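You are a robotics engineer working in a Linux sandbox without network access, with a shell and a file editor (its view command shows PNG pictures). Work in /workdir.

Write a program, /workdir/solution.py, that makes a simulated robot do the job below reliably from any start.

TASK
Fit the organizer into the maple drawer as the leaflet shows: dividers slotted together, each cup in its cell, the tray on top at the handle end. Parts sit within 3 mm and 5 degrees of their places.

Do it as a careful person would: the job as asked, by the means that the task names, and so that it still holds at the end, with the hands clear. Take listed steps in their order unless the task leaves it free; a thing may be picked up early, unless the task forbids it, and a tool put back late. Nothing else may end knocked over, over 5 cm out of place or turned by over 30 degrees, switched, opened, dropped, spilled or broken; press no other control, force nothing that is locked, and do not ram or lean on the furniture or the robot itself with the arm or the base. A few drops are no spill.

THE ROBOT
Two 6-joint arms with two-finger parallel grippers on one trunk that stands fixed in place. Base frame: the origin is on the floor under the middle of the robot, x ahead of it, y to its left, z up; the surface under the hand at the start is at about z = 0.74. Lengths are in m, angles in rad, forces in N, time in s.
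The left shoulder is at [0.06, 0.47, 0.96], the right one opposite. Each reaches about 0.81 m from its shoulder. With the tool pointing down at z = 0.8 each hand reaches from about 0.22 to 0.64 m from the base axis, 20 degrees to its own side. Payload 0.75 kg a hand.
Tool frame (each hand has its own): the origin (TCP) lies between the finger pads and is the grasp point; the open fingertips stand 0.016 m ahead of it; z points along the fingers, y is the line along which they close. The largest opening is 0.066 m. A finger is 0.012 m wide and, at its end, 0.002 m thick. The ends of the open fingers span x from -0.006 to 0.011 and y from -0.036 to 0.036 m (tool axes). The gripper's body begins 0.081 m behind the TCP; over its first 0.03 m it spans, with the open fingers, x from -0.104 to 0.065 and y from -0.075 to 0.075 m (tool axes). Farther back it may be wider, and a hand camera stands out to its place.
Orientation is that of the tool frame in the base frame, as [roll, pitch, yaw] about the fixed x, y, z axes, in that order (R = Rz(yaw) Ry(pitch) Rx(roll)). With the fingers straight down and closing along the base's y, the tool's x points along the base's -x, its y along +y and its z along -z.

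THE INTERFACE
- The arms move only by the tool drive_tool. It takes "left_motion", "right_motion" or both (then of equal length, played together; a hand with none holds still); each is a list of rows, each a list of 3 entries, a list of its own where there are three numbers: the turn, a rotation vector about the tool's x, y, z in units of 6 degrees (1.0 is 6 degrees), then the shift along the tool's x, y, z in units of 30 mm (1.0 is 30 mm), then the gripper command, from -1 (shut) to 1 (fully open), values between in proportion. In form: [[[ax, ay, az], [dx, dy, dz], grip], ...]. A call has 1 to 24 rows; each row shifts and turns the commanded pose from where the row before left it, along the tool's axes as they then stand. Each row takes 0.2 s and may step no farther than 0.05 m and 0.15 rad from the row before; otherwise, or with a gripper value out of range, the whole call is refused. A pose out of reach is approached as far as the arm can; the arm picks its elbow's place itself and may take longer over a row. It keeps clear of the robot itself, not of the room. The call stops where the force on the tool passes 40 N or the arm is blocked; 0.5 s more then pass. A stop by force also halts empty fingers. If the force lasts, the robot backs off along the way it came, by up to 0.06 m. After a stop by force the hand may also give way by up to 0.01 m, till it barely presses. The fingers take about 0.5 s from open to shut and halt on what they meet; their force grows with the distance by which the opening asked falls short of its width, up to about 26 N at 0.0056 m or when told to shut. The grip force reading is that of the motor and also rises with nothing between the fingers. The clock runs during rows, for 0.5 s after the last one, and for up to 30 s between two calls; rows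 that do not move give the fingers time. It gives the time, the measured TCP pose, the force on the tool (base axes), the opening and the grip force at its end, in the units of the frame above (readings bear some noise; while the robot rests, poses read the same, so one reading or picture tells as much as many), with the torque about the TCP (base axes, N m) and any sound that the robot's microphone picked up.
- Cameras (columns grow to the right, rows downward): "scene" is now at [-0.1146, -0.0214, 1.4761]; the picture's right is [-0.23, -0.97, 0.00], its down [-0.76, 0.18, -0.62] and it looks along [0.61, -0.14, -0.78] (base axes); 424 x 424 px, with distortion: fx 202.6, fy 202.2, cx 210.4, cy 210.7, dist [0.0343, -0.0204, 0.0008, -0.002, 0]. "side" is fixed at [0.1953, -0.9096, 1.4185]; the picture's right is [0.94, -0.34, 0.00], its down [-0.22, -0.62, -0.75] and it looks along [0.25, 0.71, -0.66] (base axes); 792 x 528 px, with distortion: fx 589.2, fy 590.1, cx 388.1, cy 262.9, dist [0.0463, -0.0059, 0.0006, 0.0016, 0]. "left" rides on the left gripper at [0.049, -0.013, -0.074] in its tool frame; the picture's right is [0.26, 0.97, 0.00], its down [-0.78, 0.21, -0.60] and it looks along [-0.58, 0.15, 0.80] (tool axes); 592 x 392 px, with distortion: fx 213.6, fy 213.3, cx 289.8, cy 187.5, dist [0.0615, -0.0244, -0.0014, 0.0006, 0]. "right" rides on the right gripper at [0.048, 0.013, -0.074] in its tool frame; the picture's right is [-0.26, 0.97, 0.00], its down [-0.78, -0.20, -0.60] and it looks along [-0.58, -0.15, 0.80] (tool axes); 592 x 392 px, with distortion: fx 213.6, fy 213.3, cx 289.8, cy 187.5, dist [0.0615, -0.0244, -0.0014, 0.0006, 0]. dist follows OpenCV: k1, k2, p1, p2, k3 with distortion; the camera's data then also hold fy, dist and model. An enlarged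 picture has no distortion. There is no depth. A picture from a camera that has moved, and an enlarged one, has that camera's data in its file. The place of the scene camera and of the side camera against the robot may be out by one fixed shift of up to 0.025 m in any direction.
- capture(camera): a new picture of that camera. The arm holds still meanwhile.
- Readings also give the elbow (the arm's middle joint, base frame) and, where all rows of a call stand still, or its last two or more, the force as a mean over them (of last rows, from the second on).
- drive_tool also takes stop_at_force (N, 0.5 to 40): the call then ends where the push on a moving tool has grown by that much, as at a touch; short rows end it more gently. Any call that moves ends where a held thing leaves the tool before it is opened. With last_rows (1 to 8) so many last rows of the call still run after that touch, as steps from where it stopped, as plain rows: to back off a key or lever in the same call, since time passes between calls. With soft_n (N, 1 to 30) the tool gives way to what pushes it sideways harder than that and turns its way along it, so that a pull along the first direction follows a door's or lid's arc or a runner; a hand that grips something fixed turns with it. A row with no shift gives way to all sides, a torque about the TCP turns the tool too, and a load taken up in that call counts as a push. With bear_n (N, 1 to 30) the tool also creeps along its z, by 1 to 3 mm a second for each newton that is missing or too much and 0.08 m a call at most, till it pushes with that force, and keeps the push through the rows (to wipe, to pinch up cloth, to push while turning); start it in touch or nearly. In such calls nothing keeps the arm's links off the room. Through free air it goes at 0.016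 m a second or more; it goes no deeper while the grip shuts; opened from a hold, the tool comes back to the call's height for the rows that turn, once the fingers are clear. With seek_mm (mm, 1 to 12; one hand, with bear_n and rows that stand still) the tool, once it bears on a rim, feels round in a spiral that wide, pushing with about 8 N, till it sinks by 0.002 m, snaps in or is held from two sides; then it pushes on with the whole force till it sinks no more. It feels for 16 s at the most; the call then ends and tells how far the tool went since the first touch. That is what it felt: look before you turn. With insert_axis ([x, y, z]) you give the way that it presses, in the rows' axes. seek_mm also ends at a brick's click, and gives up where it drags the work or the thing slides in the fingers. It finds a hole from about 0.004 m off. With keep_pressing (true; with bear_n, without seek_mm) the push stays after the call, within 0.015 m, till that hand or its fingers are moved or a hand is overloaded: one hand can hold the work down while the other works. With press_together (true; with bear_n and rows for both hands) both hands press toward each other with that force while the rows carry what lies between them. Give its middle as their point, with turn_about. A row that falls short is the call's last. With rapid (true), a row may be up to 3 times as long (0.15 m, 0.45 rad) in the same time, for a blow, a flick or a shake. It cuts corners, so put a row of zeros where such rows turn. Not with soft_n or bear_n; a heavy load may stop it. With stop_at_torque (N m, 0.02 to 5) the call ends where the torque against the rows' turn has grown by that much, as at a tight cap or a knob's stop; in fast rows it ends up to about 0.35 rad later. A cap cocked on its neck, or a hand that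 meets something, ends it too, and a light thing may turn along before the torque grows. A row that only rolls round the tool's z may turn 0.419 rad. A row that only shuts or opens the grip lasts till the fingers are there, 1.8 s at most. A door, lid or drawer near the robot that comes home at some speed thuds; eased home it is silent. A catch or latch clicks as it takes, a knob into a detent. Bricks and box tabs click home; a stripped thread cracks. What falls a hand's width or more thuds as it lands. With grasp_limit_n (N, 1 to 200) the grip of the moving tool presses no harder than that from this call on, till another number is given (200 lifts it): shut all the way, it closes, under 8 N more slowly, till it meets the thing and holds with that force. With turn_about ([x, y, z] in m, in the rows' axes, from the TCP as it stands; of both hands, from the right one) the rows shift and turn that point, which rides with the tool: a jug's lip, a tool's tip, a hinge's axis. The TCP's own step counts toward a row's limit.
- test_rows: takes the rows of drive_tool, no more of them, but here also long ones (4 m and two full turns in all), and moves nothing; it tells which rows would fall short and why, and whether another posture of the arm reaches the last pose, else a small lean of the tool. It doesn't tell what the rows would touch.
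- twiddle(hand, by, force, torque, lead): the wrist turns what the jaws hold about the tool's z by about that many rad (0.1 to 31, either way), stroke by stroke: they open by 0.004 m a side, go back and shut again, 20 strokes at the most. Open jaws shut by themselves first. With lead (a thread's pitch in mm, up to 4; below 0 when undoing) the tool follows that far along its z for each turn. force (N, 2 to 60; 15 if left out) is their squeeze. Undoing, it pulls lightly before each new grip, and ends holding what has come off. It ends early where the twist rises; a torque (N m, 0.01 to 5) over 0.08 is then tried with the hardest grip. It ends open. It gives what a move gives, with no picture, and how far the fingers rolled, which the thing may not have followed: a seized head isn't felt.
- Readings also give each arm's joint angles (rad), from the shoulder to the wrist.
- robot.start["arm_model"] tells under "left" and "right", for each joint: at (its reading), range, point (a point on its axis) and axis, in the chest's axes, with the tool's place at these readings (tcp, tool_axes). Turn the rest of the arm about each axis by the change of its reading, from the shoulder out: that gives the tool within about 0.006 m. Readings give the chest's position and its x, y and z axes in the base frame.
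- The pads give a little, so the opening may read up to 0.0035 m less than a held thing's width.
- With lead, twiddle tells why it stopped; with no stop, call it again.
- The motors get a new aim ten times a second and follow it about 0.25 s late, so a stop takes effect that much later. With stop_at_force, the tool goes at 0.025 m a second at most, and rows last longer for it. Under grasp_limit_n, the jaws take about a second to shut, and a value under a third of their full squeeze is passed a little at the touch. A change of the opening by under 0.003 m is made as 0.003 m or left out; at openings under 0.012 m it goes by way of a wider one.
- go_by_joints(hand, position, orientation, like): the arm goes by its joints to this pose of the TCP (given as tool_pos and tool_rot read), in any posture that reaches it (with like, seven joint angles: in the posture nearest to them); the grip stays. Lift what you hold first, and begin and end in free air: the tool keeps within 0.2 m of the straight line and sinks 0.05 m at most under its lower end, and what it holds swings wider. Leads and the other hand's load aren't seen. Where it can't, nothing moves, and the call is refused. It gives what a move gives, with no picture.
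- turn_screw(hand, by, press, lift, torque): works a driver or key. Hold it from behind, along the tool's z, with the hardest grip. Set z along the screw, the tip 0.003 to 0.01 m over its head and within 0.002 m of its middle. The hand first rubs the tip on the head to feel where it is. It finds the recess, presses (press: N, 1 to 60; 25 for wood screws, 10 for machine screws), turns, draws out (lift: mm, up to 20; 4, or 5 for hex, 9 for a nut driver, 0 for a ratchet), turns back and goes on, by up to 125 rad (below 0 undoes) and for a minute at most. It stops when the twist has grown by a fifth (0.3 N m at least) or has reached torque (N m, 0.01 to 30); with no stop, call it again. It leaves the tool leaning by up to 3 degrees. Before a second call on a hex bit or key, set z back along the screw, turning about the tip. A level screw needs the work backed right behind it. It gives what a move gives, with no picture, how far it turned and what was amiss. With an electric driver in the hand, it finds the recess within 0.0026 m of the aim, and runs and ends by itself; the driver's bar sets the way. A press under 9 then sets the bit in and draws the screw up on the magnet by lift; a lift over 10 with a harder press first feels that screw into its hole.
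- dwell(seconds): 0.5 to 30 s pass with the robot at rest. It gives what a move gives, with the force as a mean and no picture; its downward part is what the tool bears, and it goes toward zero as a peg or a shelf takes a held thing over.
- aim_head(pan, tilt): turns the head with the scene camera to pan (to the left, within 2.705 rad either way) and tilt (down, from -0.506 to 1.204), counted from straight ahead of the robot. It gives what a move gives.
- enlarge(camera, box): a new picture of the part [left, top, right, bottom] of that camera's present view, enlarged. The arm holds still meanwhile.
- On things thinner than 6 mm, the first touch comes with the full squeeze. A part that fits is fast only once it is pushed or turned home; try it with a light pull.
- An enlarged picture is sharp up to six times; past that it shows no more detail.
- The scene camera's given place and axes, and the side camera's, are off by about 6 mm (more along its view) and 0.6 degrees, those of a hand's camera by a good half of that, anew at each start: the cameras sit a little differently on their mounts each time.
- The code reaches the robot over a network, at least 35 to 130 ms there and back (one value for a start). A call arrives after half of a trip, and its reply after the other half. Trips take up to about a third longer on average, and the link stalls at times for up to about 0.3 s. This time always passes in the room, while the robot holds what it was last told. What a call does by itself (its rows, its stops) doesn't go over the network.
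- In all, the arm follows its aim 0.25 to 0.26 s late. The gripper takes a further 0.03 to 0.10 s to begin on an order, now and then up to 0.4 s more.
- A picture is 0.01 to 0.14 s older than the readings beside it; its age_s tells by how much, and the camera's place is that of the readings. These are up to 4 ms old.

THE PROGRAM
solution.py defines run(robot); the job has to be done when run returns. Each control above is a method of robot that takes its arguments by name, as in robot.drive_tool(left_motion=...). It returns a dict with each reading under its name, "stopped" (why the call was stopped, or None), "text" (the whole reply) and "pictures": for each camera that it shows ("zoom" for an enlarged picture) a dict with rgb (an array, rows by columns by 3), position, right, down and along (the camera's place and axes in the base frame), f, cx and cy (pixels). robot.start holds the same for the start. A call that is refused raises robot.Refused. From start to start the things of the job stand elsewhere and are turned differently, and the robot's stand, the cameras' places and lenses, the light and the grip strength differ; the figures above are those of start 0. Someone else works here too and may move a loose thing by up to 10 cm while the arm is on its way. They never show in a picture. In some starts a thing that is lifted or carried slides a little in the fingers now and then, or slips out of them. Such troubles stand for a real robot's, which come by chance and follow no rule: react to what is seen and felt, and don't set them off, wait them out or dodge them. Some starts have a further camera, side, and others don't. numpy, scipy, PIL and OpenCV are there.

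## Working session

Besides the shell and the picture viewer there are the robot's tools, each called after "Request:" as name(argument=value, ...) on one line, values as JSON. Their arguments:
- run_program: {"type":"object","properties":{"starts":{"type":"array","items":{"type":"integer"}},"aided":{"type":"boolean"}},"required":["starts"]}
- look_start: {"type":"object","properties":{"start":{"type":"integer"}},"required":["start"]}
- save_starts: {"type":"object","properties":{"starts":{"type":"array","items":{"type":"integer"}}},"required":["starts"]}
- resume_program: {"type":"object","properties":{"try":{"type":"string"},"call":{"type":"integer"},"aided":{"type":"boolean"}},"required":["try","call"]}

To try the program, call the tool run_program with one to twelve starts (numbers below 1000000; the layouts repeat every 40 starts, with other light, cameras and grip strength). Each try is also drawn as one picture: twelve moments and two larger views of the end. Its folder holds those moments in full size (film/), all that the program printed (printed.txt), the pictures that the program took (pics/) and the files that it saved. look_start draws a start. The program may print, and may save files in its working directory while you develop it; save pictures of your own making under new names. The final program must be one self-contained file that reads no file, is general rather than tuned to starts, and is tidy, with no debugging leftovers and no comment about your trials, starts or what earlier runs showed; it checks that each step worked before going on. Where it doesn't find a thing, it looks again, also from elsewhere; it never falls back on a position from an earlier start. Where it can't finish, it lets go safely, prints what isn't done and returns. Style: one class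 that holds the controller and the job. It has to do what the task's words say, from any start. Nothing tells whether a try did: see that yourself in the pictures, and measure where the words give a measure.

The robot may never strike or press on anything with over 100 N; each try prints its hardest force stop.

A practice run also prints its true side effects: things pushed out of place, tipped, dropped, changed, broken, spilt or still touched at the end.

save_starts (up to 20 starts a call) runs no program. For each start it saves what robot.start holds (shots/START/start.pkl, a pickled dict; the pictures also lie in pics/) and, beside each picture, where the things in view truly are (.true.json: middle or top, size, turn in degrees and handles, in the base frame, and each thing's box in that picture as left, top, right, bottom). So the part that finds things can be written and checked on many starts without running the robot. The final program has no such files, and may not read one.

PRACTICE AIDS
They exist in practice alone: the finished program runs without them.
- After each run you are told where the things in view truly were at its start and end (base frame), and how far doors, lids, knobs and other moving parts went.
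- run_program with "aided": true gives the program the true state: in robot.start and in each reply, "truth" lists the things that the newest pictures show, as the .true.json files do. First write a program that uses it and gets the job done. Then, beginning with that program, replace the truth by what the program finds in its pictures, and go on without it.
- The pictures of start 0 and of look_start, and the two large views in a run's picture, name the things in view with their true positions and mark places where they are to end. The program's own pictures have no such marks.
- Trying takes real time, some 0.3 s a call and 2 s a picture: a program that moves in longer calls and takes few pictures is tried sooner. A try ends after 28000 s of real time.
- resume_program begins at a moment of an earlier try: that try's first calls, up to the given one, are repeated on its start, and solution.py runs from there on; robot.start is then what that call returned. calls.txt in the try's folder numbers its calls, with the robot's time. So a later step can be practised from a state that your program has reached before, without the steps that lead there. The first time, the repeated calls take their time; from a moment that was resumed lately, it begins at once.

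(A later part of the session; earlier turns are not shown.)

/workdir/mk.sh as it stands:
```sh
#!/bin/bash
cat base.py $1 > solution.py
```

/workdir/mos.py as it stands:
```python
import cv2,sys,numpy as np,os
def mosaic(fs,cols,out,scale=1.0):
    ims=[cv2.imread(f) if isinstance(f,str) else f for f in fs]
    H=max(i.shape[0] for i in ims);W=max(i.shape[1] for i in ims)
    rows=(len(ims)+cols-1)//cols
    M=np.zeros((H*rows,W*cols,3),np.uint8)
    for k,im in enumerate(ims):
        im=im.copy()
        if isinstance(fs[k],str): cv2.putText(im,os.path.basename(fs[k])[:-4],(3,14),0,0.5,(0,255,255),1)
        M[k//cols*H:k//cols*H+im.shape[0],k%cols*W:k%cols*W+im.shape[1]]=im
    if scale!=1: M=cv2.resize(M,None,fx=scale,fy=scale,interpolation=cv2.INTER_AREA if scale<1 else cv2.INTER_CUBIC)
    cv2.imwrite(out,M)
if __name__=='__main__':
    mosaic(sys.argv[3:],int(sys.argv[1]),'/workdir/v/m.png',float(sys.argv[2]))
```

View /workdir/v/m1.png

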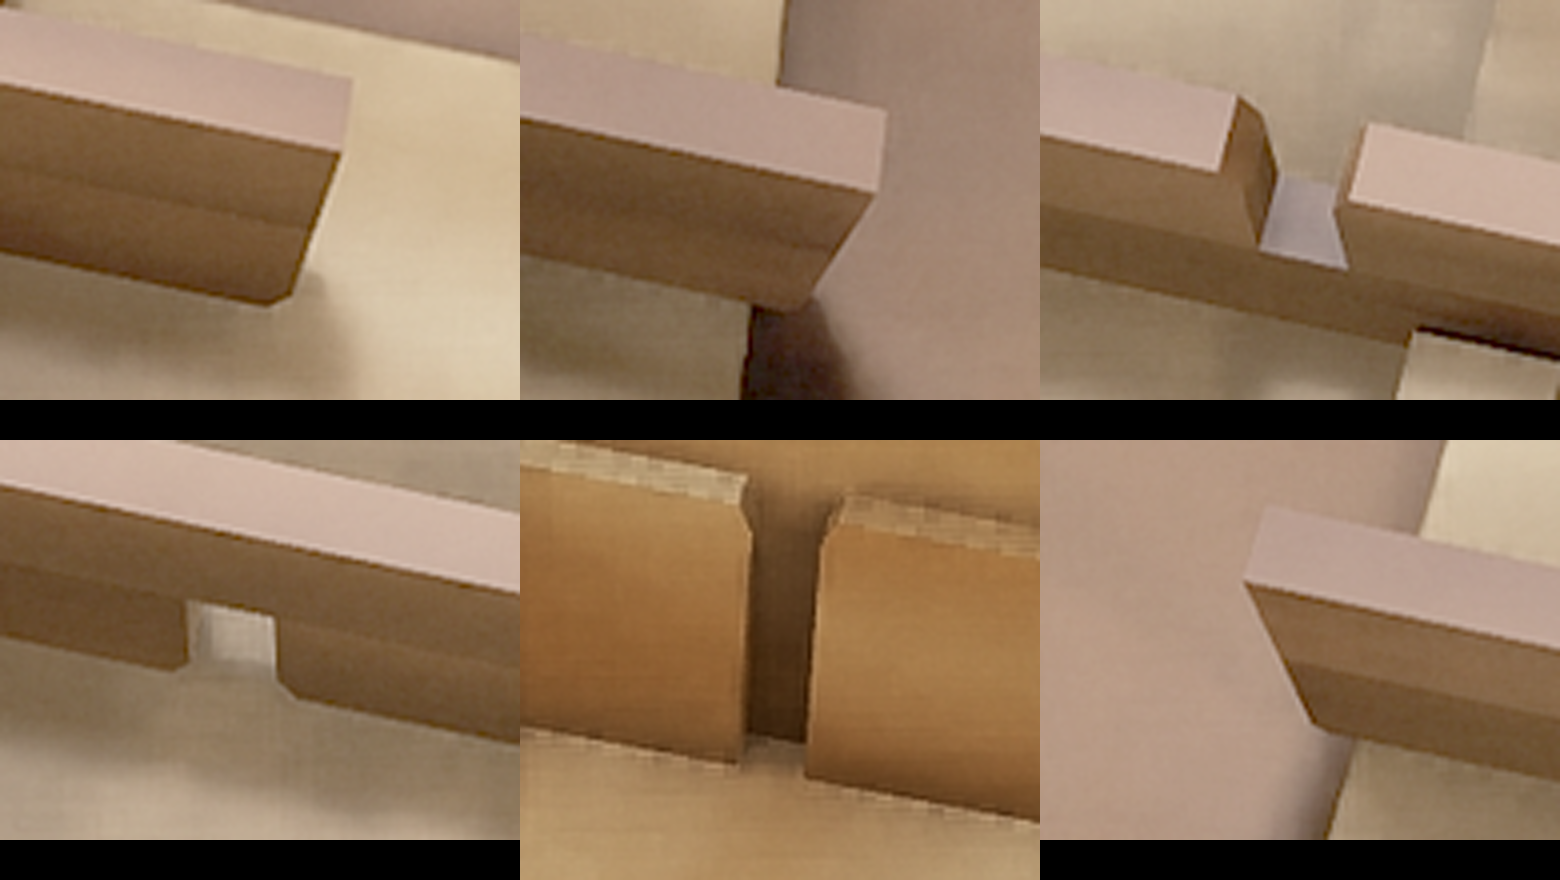

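View /workdir/v/m.png

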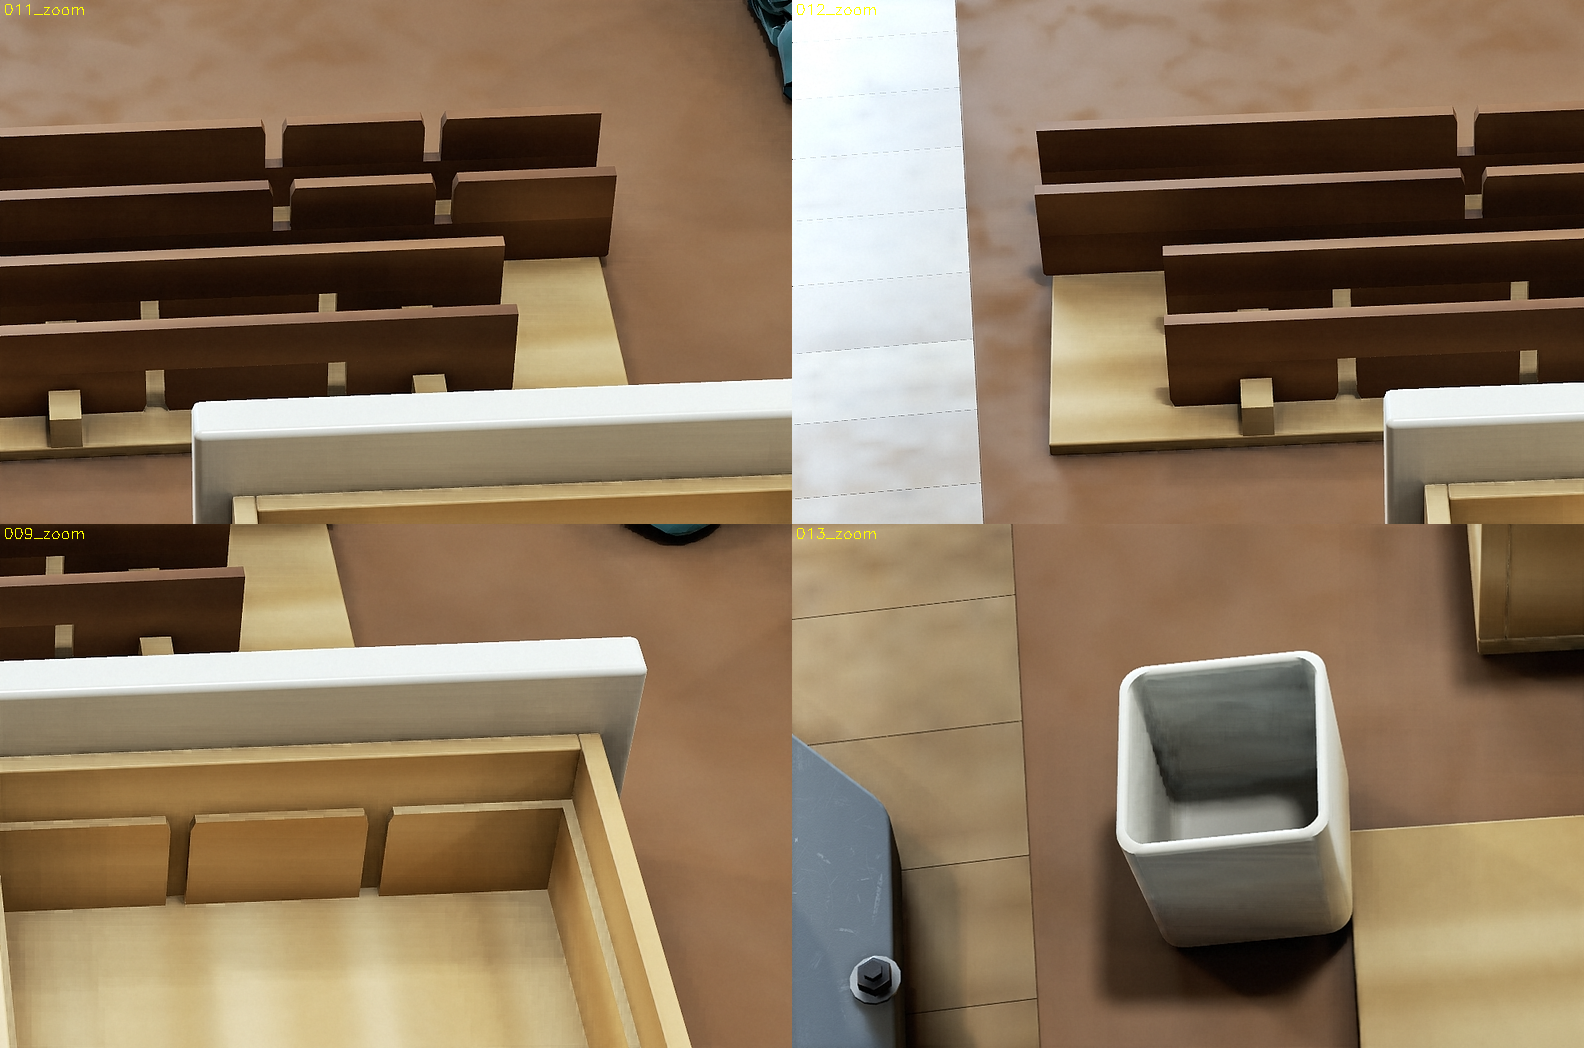

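```bash
cd /workdir; cat > base.py <<'E'
import numpy as np, json, pickle
from scipy.spatial.transform import Rotation as Rot
np.set_printoptions(suppress=True,linewidth=200)
def down(yaw=0.0):
    return Rot.from_euler('z',yaw).as_matrix()@np.diag([-1.,1,-1])
def TT(p,R):
    T=np.eye(4);T[:3,:3]=R;T[:3,3]=p;return T
class Kin:
    def __init__(s,m,chest):
        k=[0,1,3,4,5,6]
        s.at=np.array(m['at'])[k]; s.pt=np.array(m['point'])[k]+chest; s.ax=np.array(m['axis'])[k]; s.ax/=np.linalg.norm(s.ax,axis=1)[:,None]
        s.T0=TT(np.array(m['tcp'])+chest,Rot.from_matrix(np.array(m['tool_axes']).T).as_matrix())
    def fk(s,q,jac=False):
        T=np.eye(4);P=[];A=[]
        for i in range(6):
            P.append(T[:3,:3]@s.pt[i]+T[:3,3]);A.append(T[:3,:3]@s.ax[i])
            R=Rot.from_rotvec(s.ax[i]*(q[i]-s.at[i])).as_matrix()
            T=T@TT(s.pt[i]-R@s.pt[i],R)
        T=T@s.T0
        if not jac: return T
        P=np.array(P);A=np.array(A)
        return T,np.vstack([np.cross(A,T[:3,3]-P).T,A.T])
    def ik(s,T,q):
        q=np.array(q,float)
        for i in range(30):
            Tq,J=s.fk(q,True)
            e=np.r_[T[:3,3]-Tq[:3,3],Rot.from_matrix(T[:3,:3]@Tq[:3,:3].T).as_rotvec()]
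            if np.abs(e).max()<1e-6: break
            d=np.linalg.solve(J.T@J+1e-6*np.eye(6),J.T@e); q+=d*min(1,0.4/np.abs(d).max())
        return q
class B:
    def __init__(s,robot):
        s.r=robot; s.last=robot.start; s.grip={'left':1.,'right':1.}; s.log=[]
        s.cmd={h:TT(*s.pose(h)) for h in s.grip}
        s.kin={h:Kin(robot.start['arm_model'][h],np.array(robot.start['chest position'])) for h in s.grip}
    def q(s,h): return np.array(s.last[h+'_joint angles'])[[0,1,3,4,5,6]]
    def pose(s,h):
        return np.array(s.last[h+'_tool_pos']),Rot.from_euler('xyz',s.last[h+'_tool_rot']).as_matrix()
    def rows(s,h,p,R,n=None,step=0.03,turn=0.14):
        p0=s.cmd[h][:3,3];R0=s.cmd[h][:3,:3]
        rv=Rot.from_matrix(R0.T@R).as_rotvec()
        if n is None: n=int(max(1,np.ceil(np.linalg.norm(p-p0)/step),np.ceil(np.linalg.norm(rv)/turn)))
        out=[];Rc=R0
        for i in range(n):
            out.append([list(rv/n/np.radians(6)),list(Rc.T@((p-p0)/n)/0.03),s.grip[h]])
            Rc=Rc@Rot.from_rotvec(rv/n).as_matrix()
        s.cmd[h]=TT(p,R)
        return out
    def drive(s,h,rows,tag='',**k):
        for i in range(0,len(rows),24):
            s.last=s.r.drive_tool(**{h+'_motion':rows[i:i+24]},**k)
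            if s.last['stopped']: print('stopped',s.last['stopped']); break
        s.log.append(dict(kind='move',tag=tag,h=h,cmd=s.cmd[h].copy(),r={k:v for k,v in s.last.items() if k not in('pictures',)}))
        return s.last
    def go(s,h,p,R,n=None,step=0.03,quiet=False,tag='',**k):
        p=np.array(p,float)
        s.drive(h,s.rows(h,p,R,n,step),tag,**k)
        p1,R1=s.pose(h)
        if not quiet: print('go',h,np.round(p,4),'err mm',np.round((p1-p)*1000,1),'deg',np.round(np.degrees(Rot.from_matrix(R1@R.T).as_rotvec()),2),'F',s.last[h+'_contact_force'],'t',s.last['time_s'])
    def jaw(s,h,w,**k):
        s.grip[h]=float(np.clip(w/0.033-1,-1,1)); s.drive(h,[[[0,0,0],[0,0,0],s.grip[h]]]*2,**k); print('jaw',s.last[h+'_grip_width'],s.last[h+'_gripper_force'])
    def rec(s,r,c,tag):
        p=r['pictures'][c]
        s.log.append(dict(kind='pic',tag=tag,pic=p,truth=r.get('truth'),r={k:v for k,v in s.last.items() if k not in('pictures',)})); return p
    def cap(s,c,tag=''):
        return s.rec(s.r.capture(camera=c),c,tag or c)
    def zoom(s,c,box,tag=''):
        return s.rec(s.r.enlarge(camera=c,box=[int(b) for b in box]),'zoom',tag or c+'zoom')
    def zoomat(s,c,pic,P,w,h=None,tag=''):
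        h=h or w; u=proj(pic,P)
        x0=int(np.clip(u[0]-w/2,0,pic['rgb'].shape[1]-w)); y0=int(np.clip(u[1]-h/2,0,pic['rgb'].shape[0]-h))
        return s.zoom(c,[x0,y0,x0+w,y0+h],tag)
    def save(s):
        pickle.dump(dict(log=s.log,start={k:v for k,v in s.r.start.items() if k!='pictures'}),open('log.pkl','wb'))
def proj(pic,P):
    d=np.array(P)-pic['position']
    z=d@pic['along']
    return np.array([pic['cx']+pic['f']*(d@pic['right'])/z,pic['cy']+pic['f']*(d@pic['down'])/z])
E
cat > e3.py <<'E'
def run(robot):
    b=B(robot)
    try: job(b,robot)
    finally: b.save()
def job(b,robot):
    T={}
    for t in robot.start['truth']: T.setdefault(t['name'],[]).append(t)
    sc=robot.start['pictures']['scene']; sd=robot.start['pictures']['side']
    b.go('right',[0.30,-0.55,1.05],down(0))
    d=T['maple drawer case'][0]; dy=np.radians(d['yaw']); Rd=Rot.from_euler('z',dy).as_matrix(); cd=np.array(d['centre'])+Rd@[0.0275,0,-0.05]
    L=sorted(T['long divider'],key=lambda t:t['centre'][1])[0]; c=np.array(L['centre']); y=np.radians(L['yaw'])
    b.grip['left']=-0.1
    b.go('left',c+[0,0,0.16],down(y)); b.cap('left')
    b.go('left',c+[0,0,0.06],down(y)); b.cap('left')
    b.go('left',c+[0,0,0.018],down(y),step=0.01); b.cap('left')
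    b.jaw('left',0); b.cap('left')
    b.go('left',c+[0,0,0.16],down(y)); b.cap('left')
    b.zoomat('side',sd,c+[0,0,0.19],200,133)
    b.go('left',cd+Rd@[0,0.035,0.16],down(dy)); b.cap('left')
    b.go('left',cd+Rd@[0,0.035,0.125],down(dy)); b.cap('left')
    b.zoom('left',[200,50,400,250])
    b.zoomat('scene',sc,cd+[0,0,0.07],110)
    b.zoomat('side',sd,cd+[0,0,0.12],240,160)
    # joint tests
    k=b.kin['left']; q0=k.ik(b.cmd['left'],b.q('left'))
    b.go('left',cd+Rd@[0,0.035,0.16],down(dy)); q0=k.ik(b.cmd['left'],b.q('left'))
    seq=np.r_[np.arange(1,6),np.arange(4,-6,-1),np.arange(-4,1)]
    for i,a in enumerate(seq):
        Tq=k.fk(q0+a*0.005*np.array([1,1,1,1,1,1]))
        b.go('left',Tq[:3,3],Tq[:3,:3],quiet=True,tag='jt')
        print(a*5,np.round((k.ik(TT(*b.pose('left')),q0)-q0)*1000,1),np.round((b.q('left')-q0)*1000),b.last['left_contact_force'],b.last['left_torque'])
        if i%2==0: b.cap('left','jt')
E
./mk.sh e3.py
```

```text
(no output)
```

Request:
run_program(starts=[10], aided=true)

```text
start 10: the program ran to its end; ended at 35 s after 50 calls; force stops 0; side effects: dr long1 is still touched; picture: runs/007_start10/film.png
truly, at the start (base frame, m): maple drawer case middle [0.449, -0.018, 0.79], turned -91.0 degrees; long divider middle [0.419, 0.385, 0.766], turned 1.0 degrees; cross divider middle [0.42, 0.301, 0.766], turned 1.0 degrees; long divider middle [0.419, 0.343, 0.766], turned 1.0 degrees; cross divider middle [0.42, 0.259, 0.766], turned 1.0 degrees; blue organizer cup middle [0.573, -0.267, 0.775], turned 169.0 degrees; white organizer cup middle [0.392, -0.324, 0.776], turned -122.0 degrees; sliding top tray middle [0.464, -0.422, 0.757], turned -69.0 degrees; cup board middle [0.448, -0.379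, 0.743], turned -69.0 degrees; divider board middle [0.42, 0.322, 0.75], turned -89.0 degrees
truly, at the end (base frame, m): maple drawer case middle [0.449, -0.018, 0.79], turned -91.0 degrees; long divider middle [0.42, 0.386, 0.766], turned 0.0 degrees; cross divider middle [0.419, 0.302, 0.766], turned 0.0 degrees; long divider middle [0.404, 0.096, 0.868], turned -70.0 degrees; cross divider middle [0.419, 0.259, 0.766], turned 0.0 degrees; blue organizer cup middle [0.573, -0.267, 0.775], turned 169.0 degrees; white organizer cup middle [0.392, -0.324, 0.776], turned -122.0 degrees; sliding top tray middle [0.464, -0.422, 0.757], turned -69.0 degrees; divider board middle [0.419, 0.323, 0.75], turned -90.0 degrees; cup board middle [0.448, -0.379, 0.743], turned -69.0 degrees; drawer leaflet middle [0.819, -0.01, 0.873], turned -103.0 degrees
22.04] F [-7.8, 7.0, -1.6] t 17.8
5 [ -33.9 -444.9  880.8   11.2 -399.8  342.6] [ -34. -446.  881.   12. -400.  343.] [8.5, -9.2, -2.4] [0.02, -0.06, -0.11]
10 [ -33.  -455.3  889.5   22.9 -411.   343.2] [ -34. -455.  888.   23. -410.  343.] [6.5, -7.4, -1.2] [0.04, -0.08, -0.07]
15 [ -28.  -455.2  895.8   33.4 -395.8  347.1] [ -29. -455.  895.   33. -395.  347.] [-7.4, 8.5, -0.8] [-0.06, -0.13, -0.06]
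20 [ -20.3 -448.4  894.5   40.  -391.7  352.4] [ -20. -448.  894.   38. -393.  352.] [-6.8, 8.5, -0.2] [0.0, -0.03, -0.11]
25 [ -16.4 -435.4  879.8   47.9 -381.2  355.9] [ -17. -436.  881.   47. -382.  356.] [-6.6, 9.3, 1.6] [0.04, -0.08, -0.12]
20 [ -17.4 -434.   878.4   49.7 -389.7  349. ] [ -17. -436.  880.   49. -391.  350.] [5.7, -7.3, 2.7] [0.2, 0.12, 0.08]
15 [ -16.  -435.2  880.5   43.4 -397.1  349.6] [ -17. -436.  880.   42. -396.  350.] [6.1, -10.8, -0.4] [0.06, 0.13, 0.07]
10 [ -19.5 -439.1  882.1   23.4 -397.5  351.1] [ -20. -439.  883.   23. -398.  350.] [7.9, -10.2, -1.9] [-0.03, 0.09, 0.11]
5 [ -27.4 -449.7  888.9   17.8 -408.2  348.2] [ -27. -450.  890.   17. -409.  349.] [9.4, -10.3, -1.9] [0.02, 0.08, 0.03]
0 [ -32.1 -460.7  894.4    7.5 -410.8  346.2] [ -32. -462.  894.    5. -412.  347.] [7.3, -8.7, -1.6] [0.01, 0.0, 0.09]
-5 [ -37.9 -472.1  899.5    1.1 -419.5  341.9] [ -39. -472.  899.    2. -421.  342.] [8.9, -9.9, -1.5] [-0.01, 0.1, 0.06]
-10 [ -42.3 -483.5  900.7  -12.  -421.5  339.9] [ -43. -485.  901.  -12. -422.  340.] [8.3, -9.5, -0.9] [-0.01, 0.09, -0.02]
-15 [ -45.6 -491.8  903.4  -22.8 -425.3  340.4] [ -46. -492.  904.  -24. -426.  342.] [8.3, -10.5, -0.7] [0.01, 0.13, -0.03]
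-20 [ -51.7 -507.9  914.   -30.9 -435.7  339.8] [ -53. -509.  915.  -31. -436.  340.] [8.4, -10.1, -0.5] [0.01, 0.14, 0.09]
-25 [ -54.9 -515.3  915.5  -43.6 -436.7  339.9] [ -57. -516.  916.  -42. -438.  338.] [7.0, -8.7, -2.3] [-0.03, 0.05, 0.06]
-20 [ -56.2 -516.9  917.3  -36.4 -435.4  337.8] [ -57. -516.  916.  -37. -435.  338.] [3.7, -3.3, -1.6] [-0.02, -0.1, 0.01]
-15 [ -56.2 -515.7  915.   -22.4 -433.3  337. ] [ -57. -516.  916.  -24. -436.  338.] [1.6, -1.2, -0.9] [-0.01, -0.1, -0.03]
-10 [ -50.4 -515.9  916.6  -19.1 -432.2  341.9] [ -51. -516.  918.  -19. -433.  342.] [-3.2, 4.1, 1.5] [-0.04, -0.07, -0.04]
-5 [ -45.8 -503.6  918.    -7.6 -424.5  342.3] [ -46. -504.  916.   -7. -424.  343.] [-6.7, 7.7, -2.1] [0.0, -0.06, -0.08]
0 [ -42.  -493.1  914.6    4.9 -417.5  343.8] [ -43. -493.  916.    3. -417.  343.] [-7.3, 9.3, -1.6] [-0.01, -0.1, 0.07]
```

```bash
cd /workdir; head -22 runs/007_start10/printed.txt; cd runs/007_start10/pics; python3 /workdir/mos.py 3 1 $(ls *.png | grep -v ^000 | head -11)
```

```text
go right [ 0.3  -0.55  1.05] err mm [-4.4  1.9 -5. ] deg [ 1.41  0.28 -0.32] F [-3.8, 2.1, -3.8] t 3.8
go left [0.419 0.343 0.926] err mm [ 0.1 -2.7  4.2] deg [-0.78 -0.07 -0.22] F [1.1, -0.6, 2.8] t 6.5
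go left [0.419 0.343 0.826] err mm [ 1.8 -3.9  4.8] deg [-0.89 -0.01 -0.11] F [1.7, -0.3, 2.9] t 8.0
go left [0.419 0.343 0.784] err mm [ 2.6 -4.7  3.9] deg [-0.89 -0.13  0.01] F [1.8, -0.5, 2.8] t 9.6
jaw 0.0053 26.2
go left [0.419 0.343 0.926] err mm [ -5.5  -0.6 -10.8] deg [-0.12  1.72  0.12] F [-0.4, 0.0, -4.6] t 12.5
go left [ 0.4835 -0.0461  0.9   ] err mm [-17.   92.8   6.9] deg [-0.07  0.37 22.21] F [-5.9, 5.8, 0.0] t 15.5
go left [ 0.4835 -0.0461  0.865 ] err mm [-18.7  93.6  -7.4] deg [ 1.26  1.14 22.11] F [13.9, -14.0, 0.1] t 16.5
go left [ 0.4835 -0.0461  0.9   ] err mm [-17.6  92.7   4.3] deg [ 0.1   0.4  22.04] F [-7.8, 7.0, -1.6] t 17.8
5 [ -33.9 -444.9  880.8   11.2 -399.8  342.6] [ -34. -446.  881.   12. -400.  343.] [8.5, -9.2, -2.4] [0.02, -0.06, -0.11]
10 [ -33.  -455.3  889.5   22.9 -411.   343.2] [ -34. -455.  888.   23. -410.  343.] [6.5, -7.4, -1.2] [0.04, -0.08, -0.07]
15 [ -28.  -455.2  895.8   33.4 -395.8  347.1] [ -29. -455.  895.   33. -395.  347.] [-7.4, 8.5, -0.8] [-0.06, -0.13, -0.06]
20 [ -20.3 -448.4  894.5   40.  -391.7  352.4] [ -20. -448.  894.   38. -393.  352.] [-6.8, 8.5, -0.2] [0.0, -0.03, -0.11]
25 [ -16.4 -435.4  879.8   47.9 -381.2  355.9] [ -17. -436.  881.   47. -382.  356.] [-6.6, 9.3, 1.6] [0.04, -0.08, -0.12]
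20 [ -17.4 -434.   878.4   49.7 -389.7  349. ] [ -17. -436.  880.   49. -391.  350.] [5.7, -7.3, 2.7] [0.2, 0.12, 0.08]
15 [ -16.  -435.2  880.5   43.4 -397.1  349.6] [ -17. -436.  880.   42. -396.  350.] [6.1, -10.8, -0.4] [0.06, 0.13, 0.07]
10 [ -19.5 -439.1  882.1   23.4 -397.5  351.1] [ -20. -439.  883.   23. -398.  350.] [7.9, -10.2, -1.9] [-0.03, 0.09, 0.11]
5 [ -27.4 -449.7  888.9   17.8 -408.2  348.2] [ -27. -450.  890.   17. -409.  349.] [9.4, -10.3, -1.9] [0.02, 0.08, 0.03]
0 [ -32.1 -460.7  894.4    7.5 -410.8  346.2] [ -32. -462.  894.    5. -412.  347.] [7.3, -8.7, -1.6] [0.01, 0.0, 0.09]
-5 [ -37.9 -472.1  899.5    1.1 -419.5  341.9] [ -39. -472.  899.    2. -421.  342.] [8.9, -9.9, -1.5] [-0.01, 0.1, 0.06]
-10 [ -42.3 -483.5  900.7  -12.  -421.5  339.9] [ -43. -485.  901.  -12. -422.  340.] [8.3, -9.5, -0.9] [-0.01, 0.09, -0.02]
-15 [ -45.6 -491.8  903.4  -22.8 -425.3  340.4] [ -46. -492.  904.  -24. -426.  342.] [8.3, -10.5, -0.7] [0.01, 0.13, -0.03]
```

View /workdir/v/m.png

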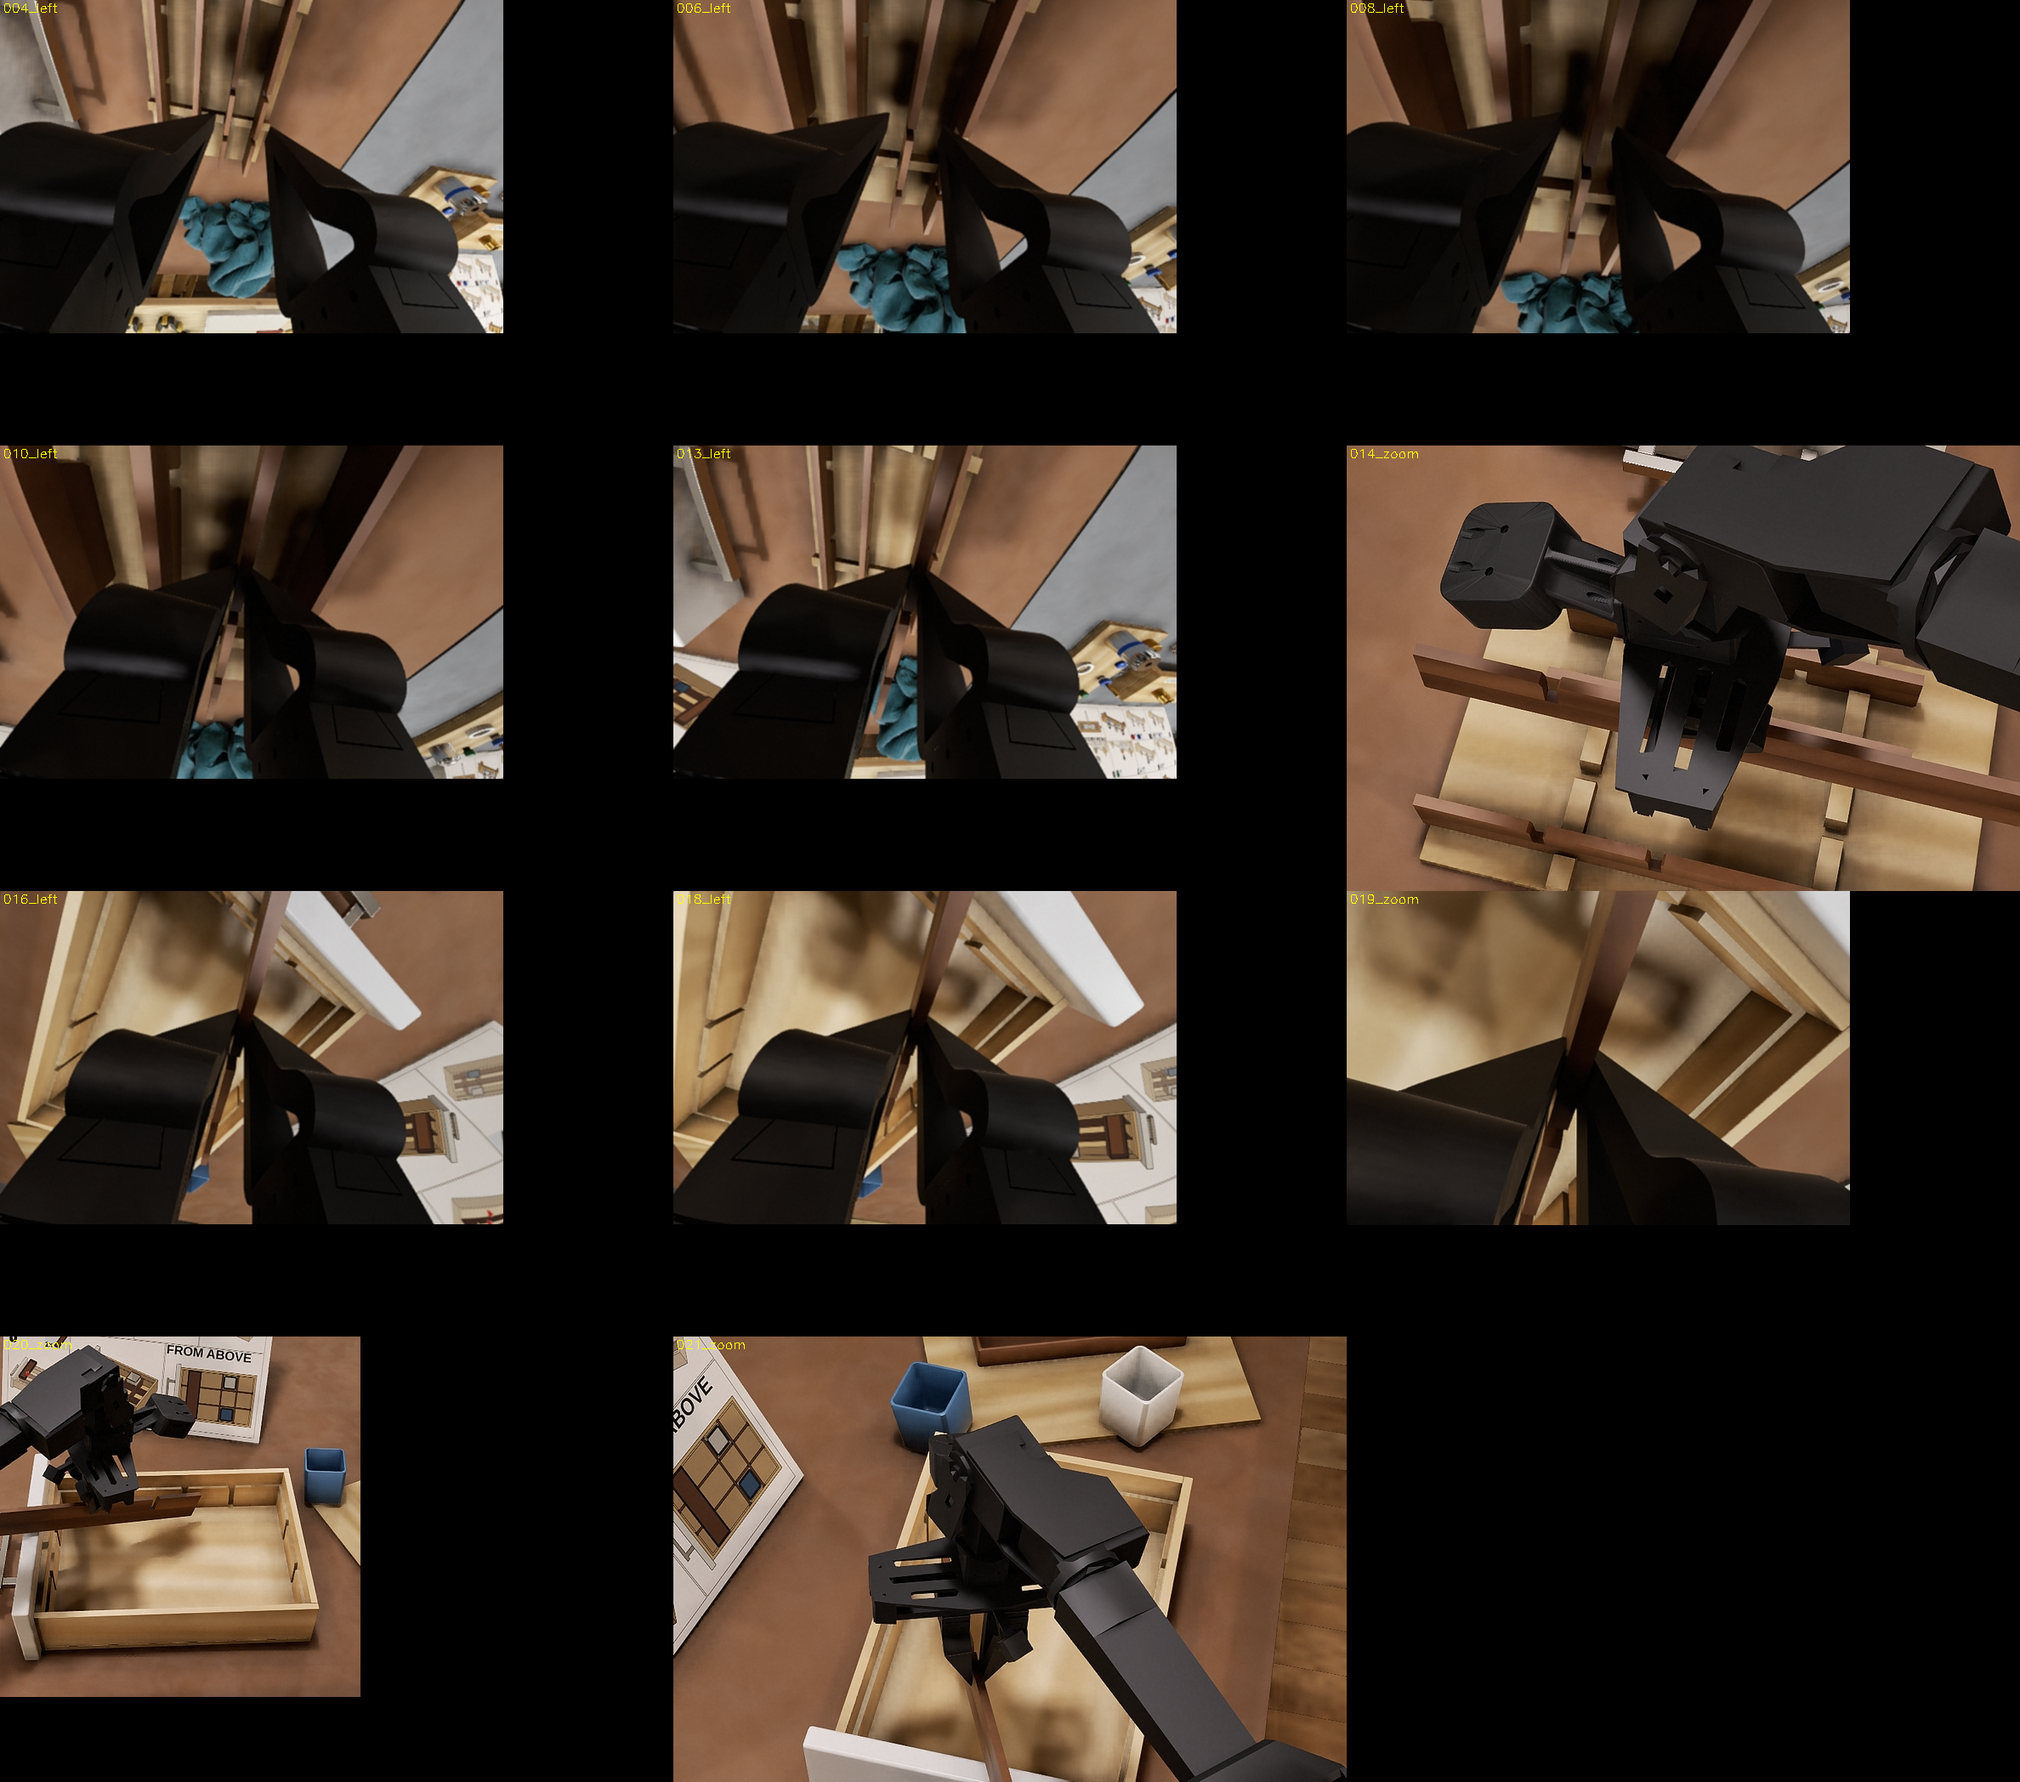

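```bash
cd /workdir; cat > reach.py <<'E'
import pickle,numpy as np,json,glob
from base import *
L=pickle.load(open('runs/007_start10/log.pkl','rb'))
for e in [e for e in L['log'] if e['kind']=='move'][6:8]: print(e['r']['text'][:600],'\n', [k for k in e['r']][-9:]); print(e['r']['text'][-400:])
m=L['start']['arm_model']['right']; P=np.array(m['point']); print(np.linalg.norm(np.diff(P,axis=0),axis=1),np.linalg.norm(P[-1]-m['tcp']))
def truth(s):
    T={}
    for f in glob.glob(f'shots/{s}/pics/*.true.json'):
        for t in json.load(open(f))['things']: T[(t['name'],tuple(t['centre']))]=t
    o={}
    for k in sorted(T): o.setdefault(k[0],[]).append(T[k])
    return o
if __name__=='__main__':
  SL=np.array([.06,.47]);SR=np.array([.06,-.47])
  for s in range(40):
    T=truth(s); d=T['maple drawer case'][0]; y=np.radians(d['yaw']); R=np.array([[np.cos(y),-np.sin(y)],[np.sin(y),np.cos(y)]]); c=np.array(d['centre'][:2])+R@[.0275,0]
    f=lambda p:'%3d/%3d'%(np.linalg.norm(p-SL)*1000,np.linalg.norm(p-SR)*1000)
    print(s,d['yaw'],'|',*[f(c+R@p) for p in [(0,.035),(0,-.035),(.02,0),(.085,0),(.0525,.069),(.0525,-.069),(-.1,0)]],'|',*[f(np.array(t['centre'][:2])) for n in ('long divider','cross divider','white organizer cup','blue organizer cup','sliding top tray') for t in T[n][:1]], [t['tilt'] for n in ('white organizer cup','blue organizer cup','sliding top tray') for t in T[n]])
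E
python3 reach.py
```

```text
time_s: 15.5
left_tool_pos: [0.4665, 0.0467, 0.9069]
left_tool_rot: [-3.135, 0.0, 1.941]
left_contact_force: [-5.9, 5.8, 0.0]
left_torque: [-0.07, 0.01, 0.05]
left_grip_width: 0.0049
left_gripper_force: 26.1
left_joint angles: [0.803, 1.091, 0.0, 0.276, 0.005, 1.778, -0.398]
left_elbow: [0.2638, 0.2589, 1.046]
left hand out of reach, approached as far as the arm can: row 11 (row 11: the arm is stretched; short by 0.011 m and 0.035 rad)
right_tool_pos: [0.2969, -0.5489, 1.046]
right_tool_rot: [3.115, -0.002, 3.138]
right_contact_force: [-2.0, 2.2, -1.4]
right_torque: [0.0, -0.02, -0.05]
right_g 
 ['right_grip_width', 'right_gripper_force', 'right_joint angles', 'right_elbow', "left joints allow a turn about the tool's z of", 'chest position', 'chest axes', 'head pan, tilt', 'truth']
, -1.4]
right_torque: [0.0, -0.02, -0.05]
right_grip_width: 0.066
right_gripper_force: 0.1
right_joint angles: [-0.339, -0.354, 0.0, 1.979, 0.023, 1.527, -0.337]
right_elbow: [0.0149, -0.454, 1.2621]
left joints allow a turn about the tool's z of: [2.618, -3.316]
chest position: [0.0001, 0.0001, 0.9601]
chest axes: [[1.0, 0.0, 0.0], [0.0, 1.0, 0.0], [0.0, 0.0, 1.0]]
head pan, tilt: [-0.054, 0.799]
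time_s: 16.5
left_tool_pos: [0.4648, 0.0475, 0.8576]
left_tool_rot: [-3.126, -0.025, 1.939]
left_contact_force: [13.9, -14.0, 0.1]
left_torque: [0.0, 0.04, 0.11]
left_grip_width: 0.0049
left_gripper_force: 25.9
left_joint angles: [0.805, 1.061, 0.0, 0.499, 0.005, 1.611, -0.398]
left_elbow: [0.2621, 0.2601, 1.054]
right_tool_pos: [0.2969, -0.5489, 1.0461]
right_tool_rot: [3.117, -0.002, 3.138]
right_contact_force: [-2.3, 2.2, -1.3]
right_torque: [0.02, -0.02, -0.07]
right_grip_width: 0.066
right_gripper_force: 0.0
right_joint angles: [-0.34, -0.354, 0.0, 1.979, 0.023, 1.527, -0.337]
right_elbow 
 ['right_grip_width', 'right_gripper_force', 'right_joint angles', 'right_elbow', "left joints allow a turn about the tool's z of", 'chest position', 'chest axes', 'head pan, tilt', 'truth']
, -1.3]
right_torque: [0.02, -0.02, -0.07]
right_grip_width: 0.066
right_gripper_force: 0.0
right_joint angles: [-0.34, -0.354, 0.0, 1.979, 0.023, 1.527, -0.337]
right_elbow: [0.0149, -0.454, 1.2621]
left joints allow a turn about the tool's z of: [2.618, -3.316]
chest position: [0.0001, 0.0001, 0.9601]
chest axes: [[1.0, 0.0, 0.0], [0.0, 1.0, 0.0], [0.0, 0.0, 1.0]]
head pan, tilt: [-0.054, 0.799]
[0.0481     0.         0.30588594 0.19999727 0.1000076  0.10472946] 0.09502736447992231
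0 90.0 | 713/477 750/531 714/516 661/561 651/491 728/590 817/447 | 452/820 518/767 977/284 1040/522 1096/416 [0, 0, 0]
1 -89.0 | 764/472 733/417 766/432 824/398 826/474 768/357 660/511 | 483/753 536/681 966/394 1033/523 1134/509 [10, 0, 0]
2 -92.0 | 743/672 693/620 732/632 780/592 804/667 711/559 651/717 | 494/903 524/829 890/495 1032/649 1061/556 [0, 10, 0]
3 -95.0 | 793/596 746/543 784/556 834/518 854/594 766/482 698/638 | 490/892 537/830 967/382 1014/550 1105/442 [0, 0, 9]
4 -90.0 | 657/587 616/541 652/548 707/502 719/576 644/479 558/642 | 370/901 409/827 857/286 898/500 998/418 [0, 0, 0]
5 90.0 | 600/608 646/654 608/646 562/697 538/631 635/716 700/559 | 367/941 400/868 830/393 972/537 1014/462 [0, 0, 0]
6 -88.0 | 726/599 685/545 721/559 776/521 788/597 713/485 626/640 | 468/872 500/796 895/390 1049/565 1051/457 [0, 0, 0]
7 107.0 | 669/597 699/659 665/637 607/670 608/594 670/713 775/590 | 517/918 538/841 903/421 1014/589 1050/433 [0, 0, 10]
8 -87.0 | 692/621 651/569 687/581 741/541 754/617 678/508 593/665 | 464/907 494/832 839/356 900/551 998/401 [0, 0, 0]
9 -78.0 | 793/515 770/450 800/475 862/457 854/532 813/399 687/528 | 471/804 521/734 1023/372 1113/496 1122/401 [0, 0, 0]
10 -91.0 | 667/599 624/552 661/560 714/514 729/588 650/490 570/653 | 380/888 417/813 860/362 897/551 979/406 [0, 9, 0]
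11 -94.0 | 825/666 774/610 813/626 860/591 885/667 791/551 733/702 | 510/861 546/788 873/365 1055/617 1104/560 [7, 0, 0]
12 -86.0 | 735/616 695/559 731/575 786/541 798/617 724/500 635/652 | 484/924 517/854 921/349 941/482 1041/438 [0, 0, 0]
13 -89.0 | 829/618 787/557 823/577 877/549 891/625 812/501 731/644 | 460/825 499/750 878/325 968/448 1092/430 [0, 0, 7]
14 1.0 | 607/713 655/662 645/701 694/748 626/773 716/678 563/623 | 450/901 480/826 835/399 872/516 994/441 [0, 0, 6]
15 86.0 | 712/584 761/636 722/623 678/670 650/600 752/696 811/547 | 575/868 604/795 983/353 1064/575 1119/491 [0, 0, 0]
16 -91.0 | 767/568 725/513 762/528 816/492 829/568 752/453 667/607 | 511/879 552/811 947/373 1016/593 1114/491 [9, 0, 0]
17 -90.0 | 777/647 731/591 768/607 819/571 838/647 753/532 681/683 | 522/920 543/844 894/431 1001/649 1055/462 [0, 9, 0]
18 84.0 | 626/562 675/604 636/598 591/652 565/589 665/666 726/506 | 449/885 468/804 861/351 956/507 1046/423 [0, 0, 6]
19 -90.0 | 813/620 770/561 807/580 859/549 875/625 793/504 716/650 | 564/888 582/855 932/328 995/575 1069/409 [10, 9, 0]
20 -81.0 | 794/598 761/535 794/558 853/536 856/611 795/482 690/616 | 481/844 514/766 947/364 1050/558 1105/463 [0, 0, 0]
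21 -93.0 | 784/667 734/614 773/628 821/590 845/665 751/553 693/708 | 537/933 563/861 919/471 1070/697 1072/525 [0, 10, 0]
22 -87.0 | 776/645 734/587 770/604 823/573 839/649 759/529 678/676 | 466/908 508/842 974/378 968/545 1081/521 [0, 0, 3]
23 -90.0 | 671/607 628/559 665/568 718/523 733/597 654/497 573/659 | 408/922 404/838 813/346 876/507 987/425 [0, 0, 6]
24 -82.0 | 652/670 612/616 648/630 703/592 714/667 641/556 552/711 | 454/995 473/921 837/398 877/552 947/399 [0, 0, 0]
25 -90.0 | 788/457 757/400 790/417 849/385 851/461 792/342 684/493 | 495/722 548/647 950/239 1035/474 1083/377 [0, 0, 0]
26 -93.0 | 774/569 730/515 767/529 820/491 836/567 755/455 676/611 | 453/879 516/829 955/341 1031/577 1127/500 [0, 0, 0]
27 -84.0 | 790/593 754/532 789/553 845/527 852/603 786/477 687/617 | 497/890 537/822 947/295 1052/509 1091/436 [0, 0, 0]
28 -90.0 | 794/501 759/444 793/461 850/430 856/506 791/386 691/535 | 496/757 533/678 969/370 1078/506 1130/484 [0, 0, 0]
29 -104.0 | 784/483 736/439 775/445 824/398 846/471 756/376 690/541 | 440/820 498/755 964/302 1053/524 1151/453 [0, 0, 7]
30 -95.0 | 720/582 674/535 712/543 762/499 782/572 696/473 625/635 | 398/901 442/833 889/360 958/539 1025/370 [0, 8, 7]
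31 177.0 | 676/568 624/622 636/582 596/543 671/508 563/619 720/663 | 412/946 460/888 847/428 1003/612 976/460 [0, 0, 0]
32 -92.0 | 770/631 723/577 761/591 811/553 831/629 744/517 675/671 | 494/950 528/883 921/428 1051/652 1086/534 [0, 0, 0]
33 -82.0 | 784/676 743/615 779/636 834/610 846/686 771/560 683/698 | 519/959 557/897 956/483 1079/633 1056/462 [0, 0, 0]
34 -179.0 | 681/573 626/623 641/583 605/541 681/511 567/615 720/671 | 450/1010 479/944 792/449 905/574 981/477 [0, 0, 0]
35 -98.0 | 687/530 643/490 680/493 732/442 749/513 667/427 591/594 | 425/866 444/784 871/397 983/509 1048/449 [0, 0, 0]
36 -83.0 | 700/668 659/612 695/628 749/593 762/669 686/553 600/704 | 491/977 515/906 822/411 879/547 1025/475 [0, 9, 5]
37 -177.0 | 749/464 687/507 709/469 683/422 759/402 633/494 770/567 | 473/906 509/836 939/301 968/522 1049/452 [0, 0, 0]
38 -94.0 | 782/681 730/628 770/641 816/602 842/677 745/568 693/724 | 544/924 559/890 945/481 989/595 1098/564 [12, 8, 0]
39 -89.0 | 720/590 679/537 716/550 770/511 782/587 707/477 621/633 | 379/896 440/841 854/377 995/543 1001/406 [0, 0, 0]
```

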